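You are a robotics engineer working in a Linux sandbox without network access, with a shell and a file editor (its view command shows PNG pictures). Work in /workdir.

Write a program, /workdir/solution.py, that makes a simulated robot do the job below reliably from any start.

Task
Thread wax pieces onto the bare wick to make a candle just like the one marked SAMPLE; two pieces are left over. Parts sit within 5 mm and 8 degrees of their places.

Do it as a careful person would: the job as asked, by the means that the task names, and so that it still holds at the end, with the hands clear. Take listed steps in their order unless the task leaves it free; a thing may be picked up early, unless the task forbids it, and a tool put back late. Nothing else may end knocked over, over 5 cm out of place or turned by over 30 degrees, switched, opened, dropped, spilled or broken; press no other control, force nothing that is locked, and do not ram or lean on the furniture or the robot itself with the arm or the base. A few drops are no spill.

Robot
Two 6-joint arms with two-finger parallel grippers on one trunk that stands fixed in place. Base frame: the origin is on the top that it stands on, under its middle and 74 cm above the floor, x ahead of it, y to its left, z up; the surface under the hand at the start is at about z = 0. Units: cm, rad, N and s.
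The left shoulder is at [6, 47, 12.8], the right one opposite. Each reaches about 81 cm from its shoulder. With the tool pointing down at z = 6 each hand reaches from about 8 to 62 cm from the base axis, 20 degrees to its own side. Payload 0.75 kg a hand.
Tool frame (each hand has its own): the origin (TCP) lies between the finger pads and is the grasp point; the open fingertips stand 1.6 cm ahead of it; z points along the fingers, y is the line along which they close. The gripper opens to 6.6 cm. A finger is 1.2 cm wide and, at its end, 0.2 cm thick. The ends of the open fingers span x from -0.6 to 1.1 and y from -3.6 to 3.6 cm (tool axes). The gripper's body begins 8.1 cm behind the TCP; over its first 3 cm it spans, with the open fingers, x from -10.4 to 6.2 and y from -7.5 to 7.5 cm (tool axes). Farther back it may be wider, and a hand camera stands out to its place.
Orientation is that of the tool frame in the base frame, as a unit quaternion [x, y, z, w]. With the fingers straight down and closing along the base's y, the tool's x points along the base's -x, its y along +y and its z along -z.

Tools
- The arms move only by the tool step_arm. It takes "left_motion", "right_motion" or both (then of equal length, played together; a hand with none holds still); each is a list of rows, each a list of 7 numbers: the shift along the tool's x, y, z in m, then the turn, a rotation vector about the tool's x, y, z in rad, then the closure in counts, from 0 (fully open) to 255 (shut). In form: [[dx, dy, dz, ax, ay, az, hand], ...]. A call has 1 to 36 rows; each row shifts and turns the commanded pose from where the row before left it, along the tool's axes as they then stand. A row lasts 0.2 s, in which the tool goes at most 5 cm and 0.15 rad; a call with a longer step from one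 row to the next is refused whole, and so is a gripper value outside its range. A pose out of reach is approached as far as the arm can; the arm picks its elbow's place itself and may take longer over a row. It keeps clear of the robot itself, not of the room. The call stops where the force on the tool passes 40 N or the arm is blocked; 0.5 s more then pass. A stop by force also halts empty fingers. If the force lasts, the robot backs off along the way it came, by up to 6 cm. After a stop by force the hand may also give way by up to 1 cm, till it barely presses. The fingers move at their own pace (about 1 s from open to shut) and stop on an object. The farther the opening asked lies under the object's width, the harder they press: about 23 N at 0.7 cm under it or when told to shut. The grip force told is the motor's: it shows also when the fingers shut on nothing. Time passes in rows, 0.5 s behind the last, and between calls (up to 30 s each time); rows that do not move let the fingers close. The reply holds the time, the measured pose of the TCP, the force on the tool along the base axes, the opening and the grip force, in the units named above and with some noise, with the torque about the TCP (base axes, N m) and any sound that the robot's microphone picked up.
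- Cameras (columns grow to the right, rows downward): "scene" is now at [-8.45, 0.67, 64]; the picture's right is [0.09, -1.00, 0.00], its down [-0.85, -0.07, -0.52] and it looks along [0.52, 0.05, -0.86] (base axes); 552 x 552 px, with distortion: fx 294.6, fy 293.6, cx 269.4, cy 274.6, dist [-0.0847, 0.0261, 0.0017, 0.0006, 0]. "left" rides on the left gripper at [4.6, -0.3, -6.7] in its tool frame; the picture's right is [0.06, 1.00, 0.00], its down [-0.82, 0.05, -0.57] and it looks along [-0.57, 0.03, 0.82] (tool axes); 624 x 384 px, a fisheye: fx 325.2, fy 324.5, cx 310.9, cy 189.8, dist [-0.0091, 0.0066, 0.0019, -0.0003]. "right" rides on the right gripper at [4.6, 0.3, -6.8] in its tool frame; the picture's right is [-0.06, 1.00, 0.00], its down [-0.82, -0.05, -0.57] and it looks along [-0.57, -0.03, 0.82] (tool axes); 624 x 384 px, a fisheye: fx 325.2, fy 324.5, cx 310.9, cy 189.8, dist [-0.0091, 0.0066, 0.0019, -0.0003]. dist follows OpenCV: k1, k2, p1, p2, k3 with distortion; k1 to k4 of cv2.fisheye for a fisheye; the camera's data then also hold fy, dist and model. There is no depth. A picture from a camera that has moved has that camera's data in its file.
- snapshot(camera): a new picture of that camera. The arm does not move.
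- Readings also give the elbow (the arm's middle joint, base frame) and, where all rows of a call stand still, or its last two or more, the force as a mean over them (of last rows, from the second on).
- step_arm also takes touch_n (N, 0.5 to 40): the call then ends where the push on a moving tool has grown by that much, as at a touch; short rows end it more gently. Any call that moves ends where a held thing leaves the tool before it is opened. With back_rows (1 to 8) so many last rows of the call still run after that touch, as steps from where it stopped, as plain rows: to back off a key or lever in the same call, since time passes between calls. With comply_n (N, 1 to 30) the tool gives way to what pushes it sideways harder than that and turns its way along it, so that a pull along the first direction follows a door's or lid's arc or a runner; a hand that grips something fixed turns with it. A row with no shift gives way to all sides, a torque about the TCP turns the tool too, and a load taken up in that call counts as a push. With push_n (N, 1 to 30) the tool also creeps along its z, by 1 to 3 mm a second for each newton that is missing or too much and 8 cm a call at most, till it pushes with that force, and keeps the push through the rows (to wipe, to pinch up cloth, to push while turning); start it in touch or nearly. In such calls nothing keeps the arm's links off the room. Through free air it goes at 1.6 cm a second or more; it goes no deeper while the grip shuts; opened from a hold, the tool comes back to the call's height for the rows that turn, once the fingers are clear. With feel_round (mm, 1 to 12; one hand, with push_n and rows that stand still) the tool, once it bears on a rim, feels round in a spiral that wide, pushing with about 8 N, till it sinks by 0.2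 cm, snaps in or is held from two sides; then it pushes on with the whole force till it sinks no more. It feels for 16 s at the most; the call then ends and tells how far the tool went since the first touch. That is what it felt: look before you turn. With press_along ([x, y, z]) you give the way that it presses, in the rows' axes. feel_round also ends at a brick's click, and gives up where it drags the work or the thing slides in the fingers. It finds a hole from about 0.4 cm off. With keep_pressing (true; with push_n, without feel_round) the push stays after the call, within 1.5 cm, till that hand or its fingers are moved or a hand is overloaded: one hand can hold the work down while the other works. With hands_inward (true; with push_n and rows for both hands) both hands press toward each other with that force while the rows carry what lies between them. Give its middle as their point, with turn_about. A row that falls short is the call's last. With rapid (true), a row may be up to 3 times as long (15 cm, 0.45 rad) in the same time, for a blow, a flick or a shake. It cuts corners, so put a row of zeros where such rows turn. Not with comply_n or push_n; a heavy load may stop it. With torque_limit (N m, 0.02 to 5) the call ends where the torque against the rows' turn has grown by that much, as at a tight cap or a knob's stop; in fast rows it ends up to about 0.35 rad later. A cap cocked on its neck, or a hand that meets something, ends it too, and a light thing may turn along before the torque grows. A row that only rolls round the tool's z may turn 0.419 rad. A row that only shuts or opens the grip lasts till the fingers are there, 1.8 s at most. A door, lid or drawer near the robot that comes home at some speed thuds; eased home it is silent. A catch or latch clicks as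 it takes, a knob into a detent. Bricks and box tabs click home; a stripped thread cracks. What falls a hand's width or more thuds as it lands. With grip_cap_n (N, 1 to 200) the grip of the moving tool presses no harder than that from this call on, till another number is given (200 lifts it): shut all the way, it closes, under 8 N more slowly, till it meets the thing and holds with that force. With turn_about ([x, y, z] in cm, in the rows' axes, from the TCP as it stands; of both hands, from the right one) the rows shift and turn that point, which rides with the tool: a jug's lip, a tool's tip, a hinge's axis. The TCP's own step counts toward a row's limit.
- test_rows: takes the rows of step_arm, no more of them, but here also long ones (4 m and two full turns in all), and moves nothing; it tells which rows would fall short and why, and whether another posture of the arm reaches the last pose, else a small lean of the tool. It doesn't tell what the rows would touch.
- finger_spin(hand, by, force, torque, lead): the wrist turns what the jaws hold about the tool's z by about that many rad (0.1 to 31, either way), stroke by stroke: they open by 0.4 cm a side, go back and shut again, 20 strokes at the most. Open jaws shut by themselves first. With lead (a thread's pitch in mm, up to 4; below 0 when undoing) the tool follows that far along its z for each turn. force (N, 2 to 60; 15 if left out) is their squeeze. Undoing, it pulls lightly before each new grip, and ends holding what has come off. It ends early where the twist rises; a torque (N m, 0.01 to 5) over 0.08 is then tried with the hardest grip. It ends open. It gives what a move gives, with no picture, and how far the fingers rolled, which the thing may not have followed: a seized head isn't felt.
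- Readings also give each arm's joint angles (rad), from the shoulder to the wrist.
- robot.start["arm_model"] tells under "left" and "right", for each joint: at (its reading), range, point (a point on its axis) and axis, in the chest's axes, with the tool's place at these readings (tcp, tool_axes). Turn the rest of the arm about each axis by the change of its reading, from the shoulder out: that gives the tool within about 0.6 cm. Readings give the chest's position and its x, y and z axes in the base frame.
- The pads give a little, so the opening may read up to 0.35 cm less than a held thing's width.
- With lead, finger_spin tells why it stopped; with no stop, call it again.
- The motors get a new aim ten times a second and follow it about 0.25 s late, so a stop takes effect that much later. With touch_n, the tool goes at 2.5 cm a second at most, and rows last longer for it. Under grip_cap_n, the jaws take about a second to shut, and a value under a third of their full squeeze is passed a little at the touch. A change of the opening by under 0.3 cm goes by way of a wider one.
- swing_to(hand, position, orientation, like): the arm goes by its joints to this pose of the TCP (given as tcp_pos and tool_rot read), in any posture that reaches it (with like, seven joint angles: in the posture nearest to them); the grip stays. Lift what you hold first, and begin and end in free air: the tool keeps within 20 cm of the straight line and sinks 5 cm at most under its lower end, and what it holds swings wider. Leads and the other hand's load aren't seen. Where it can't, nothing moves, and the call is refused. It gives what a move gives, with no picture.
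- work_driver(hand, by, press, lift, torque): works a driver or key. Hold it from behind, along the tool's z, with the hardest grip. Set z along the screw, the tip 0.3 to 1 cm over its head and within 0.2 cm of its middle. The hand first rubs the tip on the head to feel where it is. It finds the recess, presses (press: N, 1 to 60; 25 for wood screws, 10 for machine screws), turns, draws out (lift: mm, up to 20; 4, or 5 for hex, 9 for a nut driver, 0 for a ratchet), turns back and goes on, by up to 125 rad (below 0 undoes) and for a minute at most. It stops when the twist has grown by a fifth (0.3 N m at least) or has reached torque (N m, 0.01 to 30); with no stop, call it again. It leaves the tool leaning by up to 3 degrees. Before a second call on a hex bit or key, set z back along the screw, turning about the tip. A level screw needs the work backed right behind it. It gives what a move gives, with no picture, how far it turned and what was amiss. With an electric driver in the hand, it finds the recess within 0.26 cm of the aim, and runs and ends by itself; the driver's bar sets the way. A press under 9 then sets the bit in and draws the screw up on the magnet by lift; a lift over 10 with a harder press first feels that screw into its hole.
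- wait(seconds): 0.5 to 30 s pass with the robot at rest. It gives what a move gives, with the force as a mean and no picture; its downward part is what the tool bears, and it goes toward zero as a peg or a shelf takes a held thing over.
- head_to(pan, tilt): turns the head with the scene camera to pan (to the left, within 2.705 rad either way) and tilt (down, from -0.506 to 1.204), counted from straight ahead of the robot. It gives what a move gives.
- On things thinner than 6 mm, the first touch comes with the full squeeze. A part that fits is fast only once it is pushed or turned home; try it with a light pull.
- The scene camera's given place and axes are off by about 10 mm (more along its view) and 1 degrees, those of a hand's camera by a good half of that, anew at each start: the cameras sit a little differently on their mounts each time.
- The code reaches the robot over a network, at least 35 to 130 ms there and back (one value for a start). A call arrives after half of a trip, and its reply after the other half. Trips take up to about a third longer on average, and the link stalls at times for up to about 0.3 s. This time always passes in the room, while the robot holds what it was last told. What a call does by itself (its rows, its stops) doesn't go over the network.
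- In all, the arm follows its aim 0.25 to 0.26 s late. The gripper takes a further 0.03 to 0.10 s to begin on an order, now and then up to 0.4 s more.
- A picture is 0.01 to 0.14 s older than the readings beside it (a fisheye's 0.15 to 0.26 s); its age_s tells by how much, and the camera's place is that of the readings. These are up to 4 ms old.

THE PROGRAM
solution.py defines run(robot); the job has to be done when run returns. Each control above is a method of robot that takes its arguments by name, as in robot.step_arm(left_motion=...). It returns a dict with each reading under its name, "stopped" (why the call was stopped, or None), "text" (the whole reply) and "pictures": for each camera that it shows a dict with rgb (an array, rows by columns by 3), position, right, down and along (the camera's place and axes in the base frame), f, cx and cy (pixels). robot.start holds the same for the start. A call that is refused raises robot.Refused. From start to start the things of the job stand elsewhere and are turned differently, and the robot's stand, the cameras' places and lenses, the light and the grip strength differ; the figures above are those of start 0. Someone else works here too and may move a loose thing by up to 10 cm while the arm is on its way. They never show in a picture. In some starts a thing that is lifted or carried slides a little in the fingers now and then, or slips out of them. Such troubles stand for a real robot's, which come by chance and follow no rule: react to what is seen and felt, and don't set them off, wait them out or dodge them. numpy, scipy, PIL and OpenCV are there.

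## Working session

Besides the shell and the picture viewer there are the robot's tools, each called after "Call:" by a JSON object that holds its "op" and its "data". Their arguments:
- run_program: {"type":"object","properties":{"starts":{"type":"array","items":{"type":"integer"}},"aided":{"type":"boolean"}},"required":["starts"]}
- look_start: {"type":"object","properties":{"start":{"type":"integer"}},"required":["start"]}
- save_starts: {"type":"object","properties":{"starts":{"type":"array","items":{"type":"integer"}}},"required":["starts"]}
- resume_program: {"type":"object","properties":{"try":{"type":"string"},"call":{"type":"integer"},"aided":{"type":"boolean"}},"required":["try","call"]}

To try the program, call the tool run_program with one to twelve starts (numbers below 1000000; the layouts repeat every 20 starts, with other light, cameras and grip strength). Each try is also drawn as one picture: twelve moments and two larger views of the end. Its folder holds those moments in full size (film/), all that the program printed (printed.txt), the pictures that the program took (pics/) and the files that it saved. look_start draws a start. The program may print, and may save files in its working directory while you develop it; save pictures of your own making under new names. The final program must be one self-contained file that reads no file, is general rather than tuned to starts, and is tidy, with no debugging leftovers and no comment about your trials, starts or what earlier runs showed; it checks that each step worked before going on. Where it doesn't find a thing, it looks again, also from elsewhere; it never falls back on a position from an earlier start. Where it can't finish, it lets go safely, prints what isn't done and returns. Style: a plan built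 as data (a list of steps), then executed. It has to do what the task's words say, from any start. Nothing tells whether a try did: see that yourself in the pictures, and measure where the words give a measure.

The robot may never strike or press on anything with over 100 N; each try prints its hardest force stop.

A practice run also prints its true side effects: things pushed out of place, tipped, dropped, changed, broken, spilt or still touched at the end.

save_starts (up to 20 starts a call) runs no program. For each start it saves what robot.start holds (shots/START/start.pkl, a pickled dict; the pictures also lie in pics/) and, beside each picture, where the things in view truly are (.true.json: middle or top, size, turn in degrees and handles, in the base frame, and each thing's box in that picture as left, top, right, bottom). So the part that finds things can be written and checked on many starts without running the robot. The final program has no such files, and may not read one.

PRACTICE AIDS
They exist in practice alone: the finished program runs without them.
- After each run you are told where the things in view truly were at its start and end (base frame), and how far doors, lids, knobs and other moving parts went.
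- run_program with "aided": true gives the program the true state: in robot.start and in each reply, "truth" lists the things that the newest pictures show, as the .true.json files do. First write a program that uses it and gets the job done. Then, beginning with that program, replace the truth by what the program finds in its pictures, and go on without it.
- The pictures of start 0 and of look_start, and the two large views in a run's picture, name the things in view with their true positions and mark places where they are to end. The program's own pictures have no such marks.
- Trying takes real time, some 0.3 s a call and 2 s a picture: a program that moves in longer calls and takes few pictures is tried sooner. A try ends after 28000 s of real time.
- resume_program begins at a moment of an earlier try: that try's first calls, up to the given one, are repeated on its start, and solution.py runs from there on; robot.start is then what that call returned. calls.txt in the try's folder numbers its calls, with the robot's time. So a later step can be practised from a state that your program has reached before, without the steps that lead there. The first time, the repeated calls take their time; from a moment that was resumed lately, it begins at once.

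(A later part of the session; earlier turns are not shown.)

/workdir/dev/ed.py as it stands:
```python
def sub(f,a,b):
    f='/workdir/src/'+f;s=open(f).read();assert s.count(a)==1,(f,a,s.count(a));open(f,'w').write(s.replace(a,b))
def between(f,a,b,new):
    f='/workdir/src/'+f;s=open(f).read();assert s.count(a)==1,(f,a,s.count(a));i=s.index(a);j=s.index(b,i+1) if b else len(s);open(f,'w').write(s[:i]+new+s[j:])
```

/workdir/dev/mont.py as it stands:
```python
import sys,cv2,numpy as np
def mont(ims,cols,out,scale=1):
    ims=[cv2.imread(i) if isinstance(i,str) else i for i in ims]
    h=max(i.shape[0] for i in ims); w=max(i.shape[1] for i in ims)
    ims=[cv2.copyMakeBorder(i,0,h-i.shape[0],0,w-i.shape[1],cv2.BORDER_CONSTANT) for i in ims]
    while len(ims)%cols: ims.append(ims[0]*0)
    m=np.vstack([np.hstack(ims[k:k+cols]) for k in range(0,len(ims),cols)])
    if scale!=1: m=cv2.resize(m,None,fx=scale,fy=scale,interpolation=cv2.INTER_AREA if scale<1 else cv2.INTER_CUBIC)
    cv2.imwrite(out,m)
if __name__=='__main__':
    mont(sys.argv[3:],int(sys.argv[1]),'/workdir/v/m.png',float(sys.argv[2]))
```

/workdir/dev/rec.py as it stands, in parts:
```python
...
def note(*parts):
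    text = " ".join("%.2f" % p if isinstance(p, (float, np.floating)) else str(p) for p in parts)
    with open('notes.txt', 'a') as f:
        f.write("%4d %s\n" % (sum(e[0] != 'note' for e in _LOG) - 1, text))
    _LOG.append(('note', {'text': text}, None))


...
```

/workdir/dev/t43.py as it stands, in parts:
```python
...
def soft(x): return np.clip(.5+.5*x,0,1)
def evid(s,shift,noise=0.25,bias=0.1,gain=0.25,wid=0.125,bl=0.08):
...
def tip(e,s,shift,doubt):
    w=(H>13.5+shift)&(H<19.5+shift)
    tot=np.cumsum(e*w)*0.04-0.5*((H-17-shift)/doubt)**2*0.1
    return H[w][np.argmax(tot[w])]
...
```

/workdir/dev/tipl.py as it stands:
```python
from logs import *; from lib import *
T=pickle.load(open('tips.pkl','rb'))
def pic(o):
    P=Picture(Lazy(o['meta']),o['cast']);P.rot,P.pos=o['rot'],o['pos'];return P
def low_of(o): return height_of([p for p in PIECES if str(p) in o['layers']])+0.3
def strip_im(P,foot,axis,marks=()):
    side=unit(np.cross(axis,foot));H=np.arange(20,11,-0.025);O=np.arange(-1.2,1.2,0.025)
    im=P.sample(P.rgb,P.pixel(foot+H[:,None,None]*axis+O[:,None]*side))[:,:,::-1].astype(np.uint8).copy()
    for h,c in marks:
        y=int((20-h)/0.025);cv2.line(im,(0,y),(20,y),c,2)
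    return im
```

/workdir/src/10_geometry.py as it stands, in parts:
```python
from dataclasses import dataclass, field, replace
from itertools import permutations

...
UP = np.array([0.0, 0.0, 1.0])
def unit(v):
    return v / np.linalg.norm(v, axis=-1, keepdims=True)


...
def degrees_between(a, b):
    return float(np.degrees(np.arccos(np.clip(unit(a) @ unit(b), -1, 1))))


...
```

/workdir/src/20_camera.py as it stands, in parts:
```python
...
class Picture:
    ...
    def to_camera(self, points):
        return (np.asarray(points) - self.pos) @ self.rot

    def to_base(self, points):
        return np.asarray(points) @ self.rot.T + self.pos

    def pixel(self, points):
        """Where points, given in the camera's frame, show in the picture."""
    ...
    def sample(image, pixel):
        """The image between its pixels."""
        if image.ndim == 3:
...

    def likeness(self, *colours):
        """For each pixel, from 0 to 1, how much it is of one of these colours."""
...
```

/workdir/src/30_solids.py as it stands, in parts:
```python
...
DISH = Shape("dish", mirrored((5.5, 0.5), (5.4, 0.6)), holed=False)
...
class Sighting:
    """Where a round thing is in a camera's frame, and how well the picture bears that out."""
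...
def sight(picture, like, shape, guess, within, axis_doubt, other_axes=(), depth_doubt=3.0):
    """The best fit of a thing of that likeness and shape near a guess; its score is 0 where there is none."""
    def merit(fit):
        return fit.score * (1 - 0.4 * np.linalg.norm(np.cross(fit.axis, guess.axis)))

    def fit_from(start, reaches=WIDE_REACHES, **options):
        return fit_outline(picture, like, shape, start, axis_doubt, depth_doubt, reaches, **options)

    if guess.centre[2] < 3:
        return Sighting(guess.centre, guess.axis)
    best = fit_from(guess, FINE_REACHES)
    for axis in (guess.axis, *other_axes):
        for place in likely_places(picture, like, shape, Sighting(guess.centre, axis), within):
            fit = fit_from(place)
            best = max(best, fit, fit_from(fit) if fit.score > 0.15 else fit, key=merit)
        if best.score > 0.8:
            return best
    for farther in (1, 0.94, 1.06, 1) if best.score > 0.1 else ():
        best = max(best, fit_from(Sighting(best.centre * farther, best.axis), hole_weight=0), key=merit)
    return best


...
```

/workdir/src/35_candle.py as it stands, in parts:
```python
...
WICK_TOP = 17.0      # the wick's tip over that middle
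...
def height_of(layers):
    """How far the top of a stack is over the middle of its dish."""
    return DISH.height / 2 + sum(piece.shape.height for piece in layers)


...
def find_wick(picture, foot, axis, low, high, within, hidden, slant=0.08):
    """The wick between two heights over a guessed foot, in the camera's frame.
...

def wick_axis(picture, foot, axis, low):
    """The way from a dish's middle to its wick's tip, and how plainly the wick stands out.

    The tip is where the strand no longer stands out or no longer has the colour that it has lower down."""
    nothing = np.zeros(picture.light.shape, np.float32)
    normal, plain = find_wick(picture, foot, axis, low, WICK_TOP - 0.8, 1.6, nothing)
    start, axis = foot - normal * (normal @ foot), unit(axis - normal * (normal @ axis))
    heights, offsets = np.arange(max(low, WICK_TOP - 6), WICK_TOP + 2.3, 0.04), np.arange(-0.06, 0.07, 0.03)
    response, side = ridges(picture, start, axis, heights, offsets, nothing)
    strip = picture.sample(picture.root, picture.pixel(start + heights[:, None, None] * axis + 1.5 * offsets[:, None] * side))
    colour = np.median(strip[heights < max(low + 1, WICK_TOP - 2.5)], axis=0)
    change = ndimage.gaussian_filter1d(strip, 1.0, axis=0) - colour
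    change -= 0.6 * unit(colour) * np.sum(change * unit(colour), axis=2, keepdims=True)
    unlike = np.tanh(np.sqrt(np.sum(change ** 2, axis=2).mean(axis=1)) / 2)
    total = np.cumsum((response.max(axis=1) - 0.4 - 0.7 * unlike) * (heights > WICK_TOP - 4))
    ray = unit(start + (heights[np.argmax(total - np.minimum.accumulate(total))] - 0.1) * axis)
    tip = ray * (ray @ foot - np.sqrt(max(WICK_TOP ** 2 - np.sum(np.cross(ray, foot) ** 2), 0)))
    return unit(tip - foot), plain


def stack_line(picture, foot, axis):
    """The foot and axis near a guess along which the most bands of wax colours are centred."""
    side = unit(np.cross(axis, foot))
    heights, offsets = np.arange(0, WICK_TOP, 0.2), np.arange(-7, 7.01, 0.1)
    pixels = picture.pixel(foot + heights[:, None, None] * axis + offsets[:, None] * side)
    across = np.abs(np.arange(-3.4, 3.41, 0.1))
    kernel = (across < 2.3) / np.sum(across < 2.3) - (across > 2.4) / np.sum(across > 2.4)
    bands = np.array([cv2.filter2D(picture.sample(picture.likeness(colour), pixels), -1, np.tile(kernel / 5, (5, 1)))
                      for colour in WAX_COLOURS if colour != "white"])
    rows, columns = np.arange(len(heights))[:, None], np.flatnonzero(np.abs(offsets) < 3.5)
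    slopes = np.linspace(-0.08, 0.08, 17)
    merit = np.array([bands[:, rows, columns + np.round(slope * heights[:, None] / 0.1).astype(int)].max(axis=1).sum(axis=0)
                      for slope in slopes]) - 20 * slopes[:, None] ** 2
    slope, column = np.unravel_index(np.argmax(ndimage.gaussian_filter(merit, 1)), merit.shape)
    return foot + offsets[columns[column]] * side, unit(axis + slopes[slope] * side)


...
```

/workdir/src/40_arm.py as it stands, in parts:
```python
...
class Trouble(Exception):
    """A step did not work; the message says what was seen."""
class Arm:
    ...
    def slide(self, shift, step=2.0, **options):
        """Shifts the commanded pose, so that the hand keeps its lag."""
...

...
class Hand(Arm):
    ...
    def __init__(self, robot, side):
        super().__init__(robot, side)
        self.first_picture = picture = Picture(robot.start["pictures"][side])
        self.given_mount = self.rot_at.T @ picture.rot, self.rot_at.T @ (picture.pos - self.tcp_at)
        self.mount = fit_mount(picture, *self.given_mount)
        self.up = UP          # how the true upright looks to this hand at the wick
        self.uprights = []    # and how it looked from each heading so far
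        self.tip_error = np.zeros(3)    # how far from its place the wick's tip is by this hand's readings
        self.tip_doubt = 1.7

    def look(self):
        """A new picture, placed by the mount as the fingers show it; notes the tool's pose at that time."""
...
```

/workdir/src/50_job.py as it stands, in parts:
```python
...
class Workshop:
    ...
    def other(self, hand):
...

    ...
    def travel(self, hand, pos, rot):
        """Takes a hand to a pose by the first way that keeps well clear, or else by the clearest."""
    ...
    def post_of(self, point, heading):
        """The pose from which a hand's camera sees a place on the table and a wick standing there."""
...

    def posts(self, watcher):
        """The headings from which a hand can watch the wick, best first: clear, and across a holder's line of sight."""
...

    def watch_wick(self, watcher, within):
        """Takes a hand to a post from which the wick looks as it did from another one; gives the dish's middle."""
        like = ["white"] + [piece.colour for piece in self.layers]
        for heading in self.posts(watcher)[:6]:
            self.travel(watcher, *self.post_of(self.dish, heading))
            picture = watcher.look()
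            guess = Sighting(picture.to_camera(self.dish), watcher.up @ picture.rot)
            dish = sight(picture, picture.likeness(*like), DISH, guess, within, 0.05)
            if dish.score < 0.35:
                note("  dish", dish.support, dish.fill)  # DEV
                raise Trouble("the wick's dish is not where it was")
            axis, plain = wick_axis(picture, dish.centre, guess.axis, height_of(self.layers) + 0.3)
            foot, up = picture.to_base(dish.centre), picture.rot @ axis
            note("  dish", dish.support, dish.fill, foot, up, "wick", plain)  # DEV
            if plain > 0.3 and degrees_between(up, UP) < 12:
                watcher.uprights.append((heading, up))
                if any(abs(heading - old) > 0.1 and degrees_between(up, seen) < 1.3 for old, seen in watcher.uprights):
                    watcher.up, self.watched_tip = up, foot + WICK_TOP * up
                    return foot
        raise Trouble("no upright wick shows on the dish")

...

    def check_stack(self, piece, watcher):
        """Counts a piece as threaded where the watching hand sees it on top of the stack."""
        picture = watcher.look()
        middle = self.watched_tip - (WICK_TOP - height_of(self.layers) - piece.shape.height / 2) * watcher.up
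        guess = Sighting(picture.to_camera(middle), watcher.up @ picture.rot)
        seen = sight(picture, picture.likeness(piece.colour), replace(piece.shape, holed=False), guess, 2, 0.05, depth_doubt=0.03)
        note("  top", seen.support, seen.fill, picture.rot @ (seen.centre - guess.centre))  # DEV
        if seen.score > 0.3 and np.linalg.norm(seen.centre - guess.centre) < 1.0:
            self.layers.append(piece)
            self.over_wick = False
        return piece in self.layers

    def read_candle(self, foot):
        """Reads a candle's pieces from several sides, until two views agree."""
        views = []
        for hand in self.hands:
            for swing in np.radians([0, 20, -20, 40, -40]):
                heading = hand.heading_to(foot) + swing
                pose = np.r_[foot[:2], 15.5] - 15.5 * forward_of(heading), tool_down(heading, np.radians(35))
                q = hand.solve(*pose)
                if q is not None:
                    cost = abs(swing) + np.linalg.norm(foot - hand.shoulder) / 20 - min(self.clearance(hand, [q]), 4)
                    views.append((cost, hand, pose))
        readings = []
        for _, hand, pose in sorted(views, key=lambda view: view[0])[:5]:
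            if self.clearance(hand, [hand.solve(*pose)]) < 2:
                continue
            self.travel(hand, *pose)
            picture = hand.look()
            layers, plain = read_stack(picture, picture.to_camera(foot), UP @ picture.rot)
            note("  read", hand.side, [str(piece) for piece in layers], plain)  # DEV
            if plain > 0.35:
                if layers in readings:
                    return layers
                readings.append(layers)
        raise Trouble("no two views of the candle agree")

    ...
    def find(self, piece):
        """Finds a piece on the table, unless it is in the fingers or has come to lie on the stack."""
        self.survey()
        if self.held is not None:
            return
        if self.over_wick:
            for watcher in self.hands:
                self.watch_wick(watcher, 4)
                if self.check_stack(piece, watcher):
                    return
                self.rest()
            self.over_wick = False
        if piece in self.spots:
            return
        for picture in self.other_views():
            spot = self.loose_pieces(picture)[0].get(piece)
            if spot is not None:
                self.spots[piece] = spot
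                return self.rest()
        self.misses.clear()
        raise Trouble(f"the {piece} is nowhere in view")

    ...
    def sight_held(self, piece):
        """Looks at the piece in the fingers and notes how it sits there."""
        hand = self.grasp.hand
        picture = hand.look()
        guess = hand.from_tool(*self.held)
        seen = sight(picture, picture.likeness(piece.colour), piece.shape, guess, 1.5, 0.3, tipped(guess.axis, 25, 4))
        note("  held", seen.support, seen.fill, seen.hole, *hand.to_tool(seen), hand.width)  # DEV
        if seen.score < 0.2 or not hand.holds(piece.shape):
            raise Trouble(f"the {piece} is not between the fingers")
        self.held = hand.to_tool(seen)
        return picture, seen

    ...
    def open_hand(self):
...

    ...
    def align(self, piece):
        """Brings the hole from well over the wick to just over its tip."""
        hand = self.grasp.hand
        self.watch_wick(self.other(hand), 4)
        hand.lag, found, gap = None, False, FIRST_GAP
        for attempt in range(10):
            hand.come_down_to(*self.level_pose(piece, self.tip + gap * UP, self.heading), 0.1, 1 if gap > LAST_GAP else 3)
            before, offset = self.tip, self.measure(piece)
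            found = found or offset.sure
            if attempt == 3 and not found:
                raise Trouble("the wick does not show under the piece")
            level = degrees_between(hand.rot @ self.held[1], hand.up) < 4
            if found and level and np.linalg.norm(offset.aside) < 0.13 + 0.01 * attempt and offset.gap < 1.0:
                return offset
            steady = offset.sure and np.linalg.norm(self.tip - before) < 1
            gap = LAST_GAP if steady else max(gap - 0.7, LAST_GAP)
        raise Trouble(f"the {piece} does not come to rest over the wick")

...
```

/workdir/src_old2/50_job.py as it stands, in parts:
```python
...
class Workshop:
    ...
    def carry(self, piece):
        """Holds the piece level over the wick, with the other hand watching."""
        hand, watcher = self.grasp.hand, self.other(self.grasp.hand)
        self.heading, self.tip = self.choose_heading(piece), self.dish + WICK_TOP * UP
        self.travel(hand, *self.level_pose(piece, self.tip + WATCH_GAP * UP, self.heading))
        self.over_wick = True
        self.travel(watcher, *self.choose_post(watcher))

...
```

View /workdir/v/m.png

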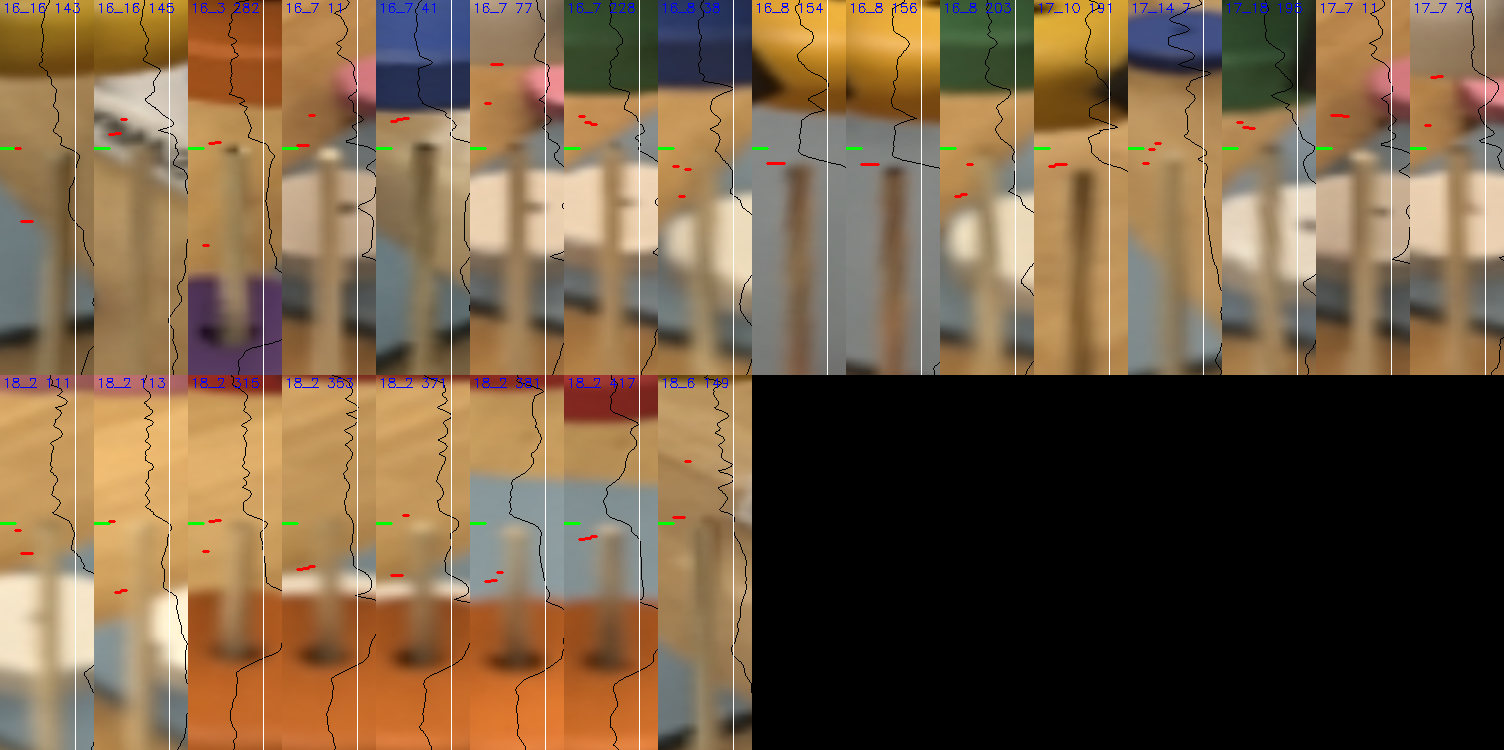

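```bash
cd /workdir/dev; cat > t45.py <<'E'
from t43 import *
def ev(name,f):
    out=[]
    for doubt,shifts,sel in ((2.0,(-1.2,0,1.2),lambda s:s['low']<9),(0.3,(-0.4,0,0.4),lambda s:True),(0.4,(-0.4,0,0.4),lambda s:True)):
        E=np.array([[tip(f(s,sh),s,sh,doubt)-17 for sh in shifts] for s in S if sel(s)]);m=np.median(E)
        out.append('d%.1f med %.2f p90 %.2f p99 %.2f max %.2f >.5: %d'%(doubt,m,*np.percentile(np.abs(E-m),[90,99,100]),(np.abs(E-m)>0.5).sum()))
    print(name,*out,sep=' | ')
for wid,bl in ((0.125,0.08),(0.11,0.12),(0.13,0.13),(0.1,0.08)):
  for k,thr in ((0,0),(1,0.4),(2,0.4),(2,0.5),(3,0.45)):
    for gain in (0.25,):
        ev('%s'%((wid,bl,k,thr,gain),),lambda s,sh:np.clip(evid(s,sh,0.15,0,gain,wid,bl),-1,1)+k*(s['resp'].max(axis=1)-thr))
E
python3 t45.py
```

```text
(0.125, 0.08, 0, 0, 0.25) | d2.0 med 0.12 p90 0.28 p99 1.82 max 2.68 >.5: 42 | d0.3 med 0.08 p90 0.24 p99 0.48 max 0.80 >.5: 9 | d0.4 med 0.08 p90 0.24 p99 0.52 max 0.96 >.5: 11
(0.125, 0.08, 1, 0.4, 0.25) | d2.0 med 0.16 p90 0.28 p99 1.90 max 2.64 >.5: 41 | d0.3 med 0.12 p90 0.20 p99 0.48 max 0.72 >.5: 8 | d0.4 med 0.12 p90 0.20 p99 0.52 max 1.68 >.5: 12
(0.125, 0.08, 2, 0.4, 0.25) | d2.0 med 0.16 p90 0.44 p99 2.00 max 2.88 >.5: 58 | d0.3 med 0.16 p90 0.20 p99 0.57 max 1.60 >.5: 18 | d0.4 med 0.16 p90 0.20 p99 0.73 max 1.68 >.5: 32
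(0.125, 0.08, 2, 0.5, 0.25) | d2.0 med 0.16 p90 0.28 p99 1.78 max 2.00 >.5: 49 | d0.3 med 0.12 p90 0.20 p99 0.52 max 1.60 >.5: 11 | d0.4 med 0.12 p90 0.20 p99 0.60 max 1.68 >.5: 17
(0.125, 0.08, 3, 0.45, 0.25) | d2.0 med 0.20 p90 0.36 p99 1.88 max 2.84 >.5: 57 | d0.3 med 0.16 p90 0.20 p99 0.68 max 1.64 >.5: 28 | d0.4 med 0.16 p90 0.24 p99 0.84 max 1.68 >.5: 36
(0.11, 0.12, 0, 0, 0.25) | d2.0 med 0.12 p90 0.28 p99 1.57 max 2.96 >.5: 41 | d0.3 med 0.08 p90 0.24 p99 0.48 max 0.60 >.5: 7 | d0.4 med 0.08 p90 0.24 p99 0.48 max 0.80 >.5: 9
(0.11, 0.12, 1, 0.4, 0.25) | d2.0 med 0.16 p90 0.36 p99 1.96 max 2.84 >.5: 50 | d0.3 med 0.12 p90 0.20 p99 0.48 max 0.72 >.5: 9 | d0.4 med 0.12 p90 0.20 p99 0.56 max 1.68 >.5: 15
(0.11, 0.12, 2, 0.4, 0.25) | d2.0 med 0.20 p90 0.36 p99 2.00 max 2.96 >.5: 62 | d0.3 med 0.16 p90 0.20 p99 0.60 max 1.60 >.5: 21 | d0.4 med 0.16 p90 0.20 p99 0.80 max 1.68 >.5: 34
(0.11, 0.12, 2, 0.5, 0.25) | d2.0 med 0.16 p90 0.28 p99 1.78 max 2.00 >.5: 49 | d0.3 med 0.12 p90 0.20 p99 0.52 max 1.60 >.5: 13 | d0.4 med 0.16 p90 0.20 p99 0.61 max 1.64 >.5: 23
(0.11, 0.12, 3, 0.45, 0.25) | d2.0 med 0.20 p90 0.36 p99 1.93 max 2.84 >.5: 58 | d0.3 med 0.16 p90 0.20 p99 0.69 max 1.64 >.5: 27 | d0.4 med 0.16 p90 0.20 p99 0.96 max 1.84 >.5: 38
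(0.13, 0.13, 0, 0, 0.25) | d2.0 med 0.12 p90 0.28 p99 1.60 max 2.96 >.5: 39 | d0.3 med 0.08 p90 0.24 p99 0.48 max 0.60 >.5: 7 | d0.4 med 0.08 p90 0.24 p99 0.49 max 0.80 >.5: 10
(0.13, 0.13, 1, 0.4, 0.25) | d2.0 med 0.16 p90 0.28 p99 1.96 max 2.88 >.5: 48 | d0.3 med 0.12 p90 0.20 p99 0.48 max 0.72 >.5: 8 | d0.4 med 0.12 p90 0.20 p99 0.56 max 1.68 >.5: 15
(0.13, 0.13, 2, 0.4, 0.25) | d2.0 med 0.16 p90 0.40 p99 2.01 max 2.88 >.5: 56 | d0.3 med 0.16 p90 0.20 p99 0.60 max 1.60 >.5: 19 | d0.4 med 0.16 p90 0.20 p99 0.76 max 1.68 >.5: 32
(0.13, 0.13, 2, 0.5, 0.25) | d2.0 med 0.16 p90 0.28 p99 1.88 max 2.04 >.5: 50 | d0.3 med 0.12 p90 0.20 p99 0.52 max 1.60 >.5: 12 | d0.4 med 0.16 p90 0.20 p99 0.61 max 1.64 >.5: 21
(0.13, 0.13, 3, 0.45, 0.25) | d2.0 med 0.20 p90 0.36 p99 1.92 max 2.84 >.5: 58 | d0.3 med 0.16 p90 0.20 p99 0.69 max 1.60 >.5: 27 | d0.4 med 0.16 p90 0.20 p99 0.96 max 1.84 >.5: 38
(0.1, 0.08, 0, 0, 0.25) | d2.0 med 0.12 p90 0.28 p99 1.77 max 2.12 >.5: 43 | d0.3 med 0.08 p90 0.24 p99 0.48 max 0.80 >.5: 8 | d0.4 med 0.08 p90 0.24 p99 0.52 max 0.88 >.5: 12
(0.1, 0.08, 1, 0.4, 0.25) | d2.0 med 0.16 p90 0.28 p99 1.90 max 2.60 >.5: 49 | d0.3 med 0.12 p90 0.20 p99 0.48 max 0.72 >.5: 8 | d0.4 med 0.12 p90 0.20 p99 0.52 max 1.68 >.5: 14
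(0.1, 0.08, 2, 0.4, 0.25) | d2.0 med 0.16 p90 0.40 p99 2.00 max 2.88 >.5: 57 | d0.3 med 0.16 p90 0.20 p99 0.60 max 1.60 >.5: 20 | d0.4 med 0.16 p90 0.20 p99 0.77 max 1.68 >.5: 34
(0.1, 0.08, 2, 0.5, 0.25) | d2.0 med 0.16 p90 0.28 p99 1.76 max 2.00 >.5: 48 | d0.3 med 0.12 p90 0.20 p99 0.52 max 1.60 >.5: 12 | d0.4 med 0.16 p90 0.20 p99 0.64 max 1.64 >.5: 24
(0.1, 0.08, 3, 0.45, 0.25) | d2.0 med 0.20 p90 0.36 p99 1.88 max 2.80 >.5: 57 | d0.3 med 0.16 p90 0.20 p99 0.69 max 1.64 >.5: 26 | d0.4 med 0.16 p90 0.20 p99 0.87 max 1.84 >.5: 38
```

```bash
cd /workdir/dev; cat > e10.py <<'E'
from ed import *
sub('30_solids.py','''    for farther in (1, 0.94, 1.06, 1) if best.score > 0.1 else ():
        best = max(best, fit_from(Sighting(best.centre * farther, best.axis), hole_weight=0), key=merit)''',
'''    for farther in 1 + 0.02 * depth_doubt * np.array([0, -1, 1, 0]) if best.score > 0.1 else ():
        best = max(best, fit_from(Sighting(best.centre * farther, best.axis), hole_weight=0), key=merit)''')
between('35_candle.py','def wick_axis(','def stack_line(','''def wick_axis(picture, foot, axis, low, doubt):
    """The way from a dish's middle to its wick's tip, and how plainly the wick stands out.

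    The tip, guessed to about doubt cm, is where the strand as it looks lower down stops explaining the picture."""
    normal, plain = find_wick(picture, foot, axis, low, WICK_TOP - 0.8, 1.6, np.zeros(picture.light.shape, bool))
    start, axis = foot - normal * (normal @ foot), unit(axis - normal * (normal @ axis))
    heights, offsets = np.arange(max(low + 0.3, WICK_TOP - 6), WICK_TOP + 2.5, 0.04), np.linspace(-0.3, 0.3, 21)
    pixels = picture.pixel(start + heights[:, None, None] * axis + offsets[:, None] * normal)
    strip = ndimage.gaussian_filter1d(picture.sample(picture.root, pixels), 1.0, axis=0)
    behind = np.linspace(strip[:, 0], strip[:, -1], len(offsets), axis=1)
    cover = soft(1 - np.abs(offsets) / 0.13)[:, None]
    front = strip - (1 - cover) * behind
    strand = np.median(front[heights < max(low + 1.5, WICK_TOP - 2.5)], axis=0)
    gain = np.clip(np.sum(front * strand * cover, axis=(1, 2)) / np.sum(strand ** 2 * cover), 0.75, 1.25)
    with_strand, without = (np.sqrt(np.mean(rest ** 2 * cover, axis=(1, 2))) + 0.15
                            for rest in (front - gain[:, None, None] * strand, strip - behind))
    evidence = np.cumsum(np.clip(np.log(without / with_strand), -1, 1))
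    length = heights[np.argmax(0.8 * evidence - ((heights - 0.1 - WICK_TOP) / doubt) ** 2)] - 0.1
    ray = unit(start + length * axis)
    tip = ray * (ray @ foot - np.sqrt(max(WICK_TOP ** 2 - np.sum(np.cross(ray, foot) ** 2), 0)))
    return unit(tip - foot), plain


''')
sub('40_arm.py','''        self.up = UP          # how the true upright looks to this hand at the wick
        self.uprights = []    # and how it looked from each heading so far
''','''        self.usual_up = UP    # how the true upright looks to this hand at the wick, by several views
        self.up = UP          # and how it looked last
''')
between('50_job.py','    def watch_wick(','    def check_stack(','''    def views_of_dish(self, watcher, within):
        """Takes a hand from post to post; gives each picture that shows the dish, and the dish's middle in it."""
        for heading in self.posts(watcher)[:7]:
            self.travel(watcher, *self.post_of(self.dish, heading))
            picture = watcher.look()
            like = picture.likeness("white", *(piece.colour for piece in self.layers))
            guess = Sighting(picture.to_camera(self.dish), watcher.usual_up @ picture.rot)
            dish = sight(picture, like, DISH, guess, within, 0.05)
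            note("  plate", dish.support, dish.fill)  # DEV
            if dish.score > 0.35:
                yield picture, picture.to_base(dish.centre)

    def views_of_wick(self, watcher, within, doubt):
        """From post to post, the foot and the direction of the wick wherever it shows plainly."""
        for picture, foot in self.views_of_dish(watcher, within):
            axis, plain = wick_axis(picture, picture.to_camera(foot), watcher.usual_up @ picture.rot,
                                    height_of(self.layers) + 0.3, doubt)
            note("  dish", 0.0, 0.0, foot, picture.rot @ axis, "wick", plain)  # DEV
            if plain > 0.3 and degrees_between(picture.rot @ axis, UP) < 12:
                yield foot, picture.rot @ axis

    def learn_wick(self, hand):
        """Notes how the upright looks to a hand, once three views of the bare wick agree; gives the wick's foot."""
        views = []
        for view in self.views_of_wick(hand, 7, 2.0):
            views.append(view)
            for _, middle in views:
                alike = [(foot, up) for foot, up in views if degrees_between(up, middle) < 1.5]
                if len(alike) >= 3:
                    foot, up = np.mean(alike, axis=0)
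                    hand.up = hand.usual_up = unit(up)
                    return foot
        raise Trouble("no upright wick shows on the dish")

    def find_wick_dish(self):
        """Both hands look at the dish from near, which also tells how far off the scene camera is."""
        feet = [self.learn_wick(hand) for hand in self.hands]
        error = (self.dish - np.mean(feet, axis=0)) * [1, 1, 0]
        self.scene_error += error
        self.dish, self.sample, self.spots = self.dish - error, self.sample - error, {}
        tip = np.mean([foot + WICK_TOP * hand.up for foot, hand in zip(feet, self.hands)], axis=0)
        for hand in self.hands:
            hand.tip_error = tip - self.dish - WICK_TOP * UP

    def watch_wick(self, watcher):
        """Takes a hand to a post from which its camera has the wick's tip in view."""
        for foot, up in self.views_of_wick(watcher, 4, 0.3):
            if degrees_between(up, watcher.usual_up) < 4:
                watcher.up, self.watched_tip = up, foot + WICK_TOP * up
                return
        raise Trouble("no upright wick shows on the dish")

''')
between('50_job.py','    def check_stack(','    def read_candle(','''    def check_stack(self, piece, picture, foot, up):
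        """Counts a piece as threaded where a picture shows it on top of the stack."""
        middle = foot + (height_of(self.layers) + piece.shape.height / 2) * up
        guess = Sighting(picture.to_camera(middle), up @ picture.rot)
        seen = sight(picture, picture.likeness(piece.colour), replace(piece.shape, holed=False), guess, 2, 0.05,
                     depth_doubt=0.03)
        note("  top", seen.support, seen.fill, picture.rot @ (seen.centre - guess.centre))  # DEV
        if seen.score > 0.3 and np.linalg.norm(seen.centre - guess.centre) < 1.0:
            self.layers.append(piece)
            self.over_wick = False
        return piece in self.layers

''')
sub('50_job.py','''                self.watch_wick(watcher, 4)
                if self.check_stack(piece, watcher):
                    return
                self.rest()
''','''                for picture, foot in islice(self.views_of_dish(watcher, 4), 2):
                    if self.check_stack(piece, picture, foot, watcher.usual_up):
                        return
                self.rest()
''')
sub('10_geometry.py','import permutations','import islice, permutations')
sub('50_job.py','self.watch_wick(self.other(hand), 4)','self.watch_wick(self.other(hand))')
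sub('50_job.py','''        hand = self.grasp.hand
        self.open_hand()
        hand.slide((self.tip[2] + 4.5 - hand.pos[2]) * UP, 2.5)
        if not self.check_stack(piece, self.other(hand)):
''','''        hand, watcher = self.grasp.hand, self.other(self.grasp.hand)
        self.open_hand()
        hand.slide((self.tip[2] + 4.5 - hand.pos[2]) * UP, 2.5)
        if not self.check_stack(piece, watcher.look(), self.watched_tip - WICK_TOP * watcher.up, watcher.up):
''')
E
python3 e10.py; cat > t46.py <<'E'
from tipl import *
hid={'16_16 187','16_16 189','17_10 36','17_10 38','17_10 40','17_10 42','17_10 44','17_10 46','17_13 283','17_13 285','17_14 227','17_14 229','17_14 302','17_14 304','17_14 306','17_14 152','17_14 154'}
E=[];F=[]
for o in T:
    tag=o['run'][1:3]+'_'+o['run'][9:]+' %d'%o['call']
    if tag in hid: continue
    P=pic(o);foot=P.to_camera(o['foot'])
    a,pl=wick_axis(P,foot,o['usual']@P.rot,low_of(o),0.3);E.append(degrees_between(P.rot@a,o['usual']))
    if E[-1]>2.2 or pl<0.35: print(tag,E[-1],pl,degrees_between(P.rot@a,o['up']))
    if o['call']<20:
        a,pl=wick_axis(P,foot,UP@P.rot,low_of(o),2.0);F.append(degrees_between(P.rot@a,o['usual']))
        if F[-1]>1.8: print('first',tag,F[-1],pl)
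print(np.percentile(E,[50,90,99,100]),np.percentile(F,[50,90,99,100]))
E
python3 t46.py; ./build.sh
```

```text
first 16_7 11 3.9580721048660936 0.7992517948150635
16_8 156 2.476101596193632 0.8614711165428162 0.07888035899033544
17_10 191 2.6839236712317502 0.878879189491272 0.6199103937964836
17_10 193 2.506702288019291 0.868575930595398 0.56355285587529
first 17_7 11 4.060998311394564 0.8009514212608337
[0.44 0.97 2.17 2.68] [0.54 1.07 3.97 4.06]
```

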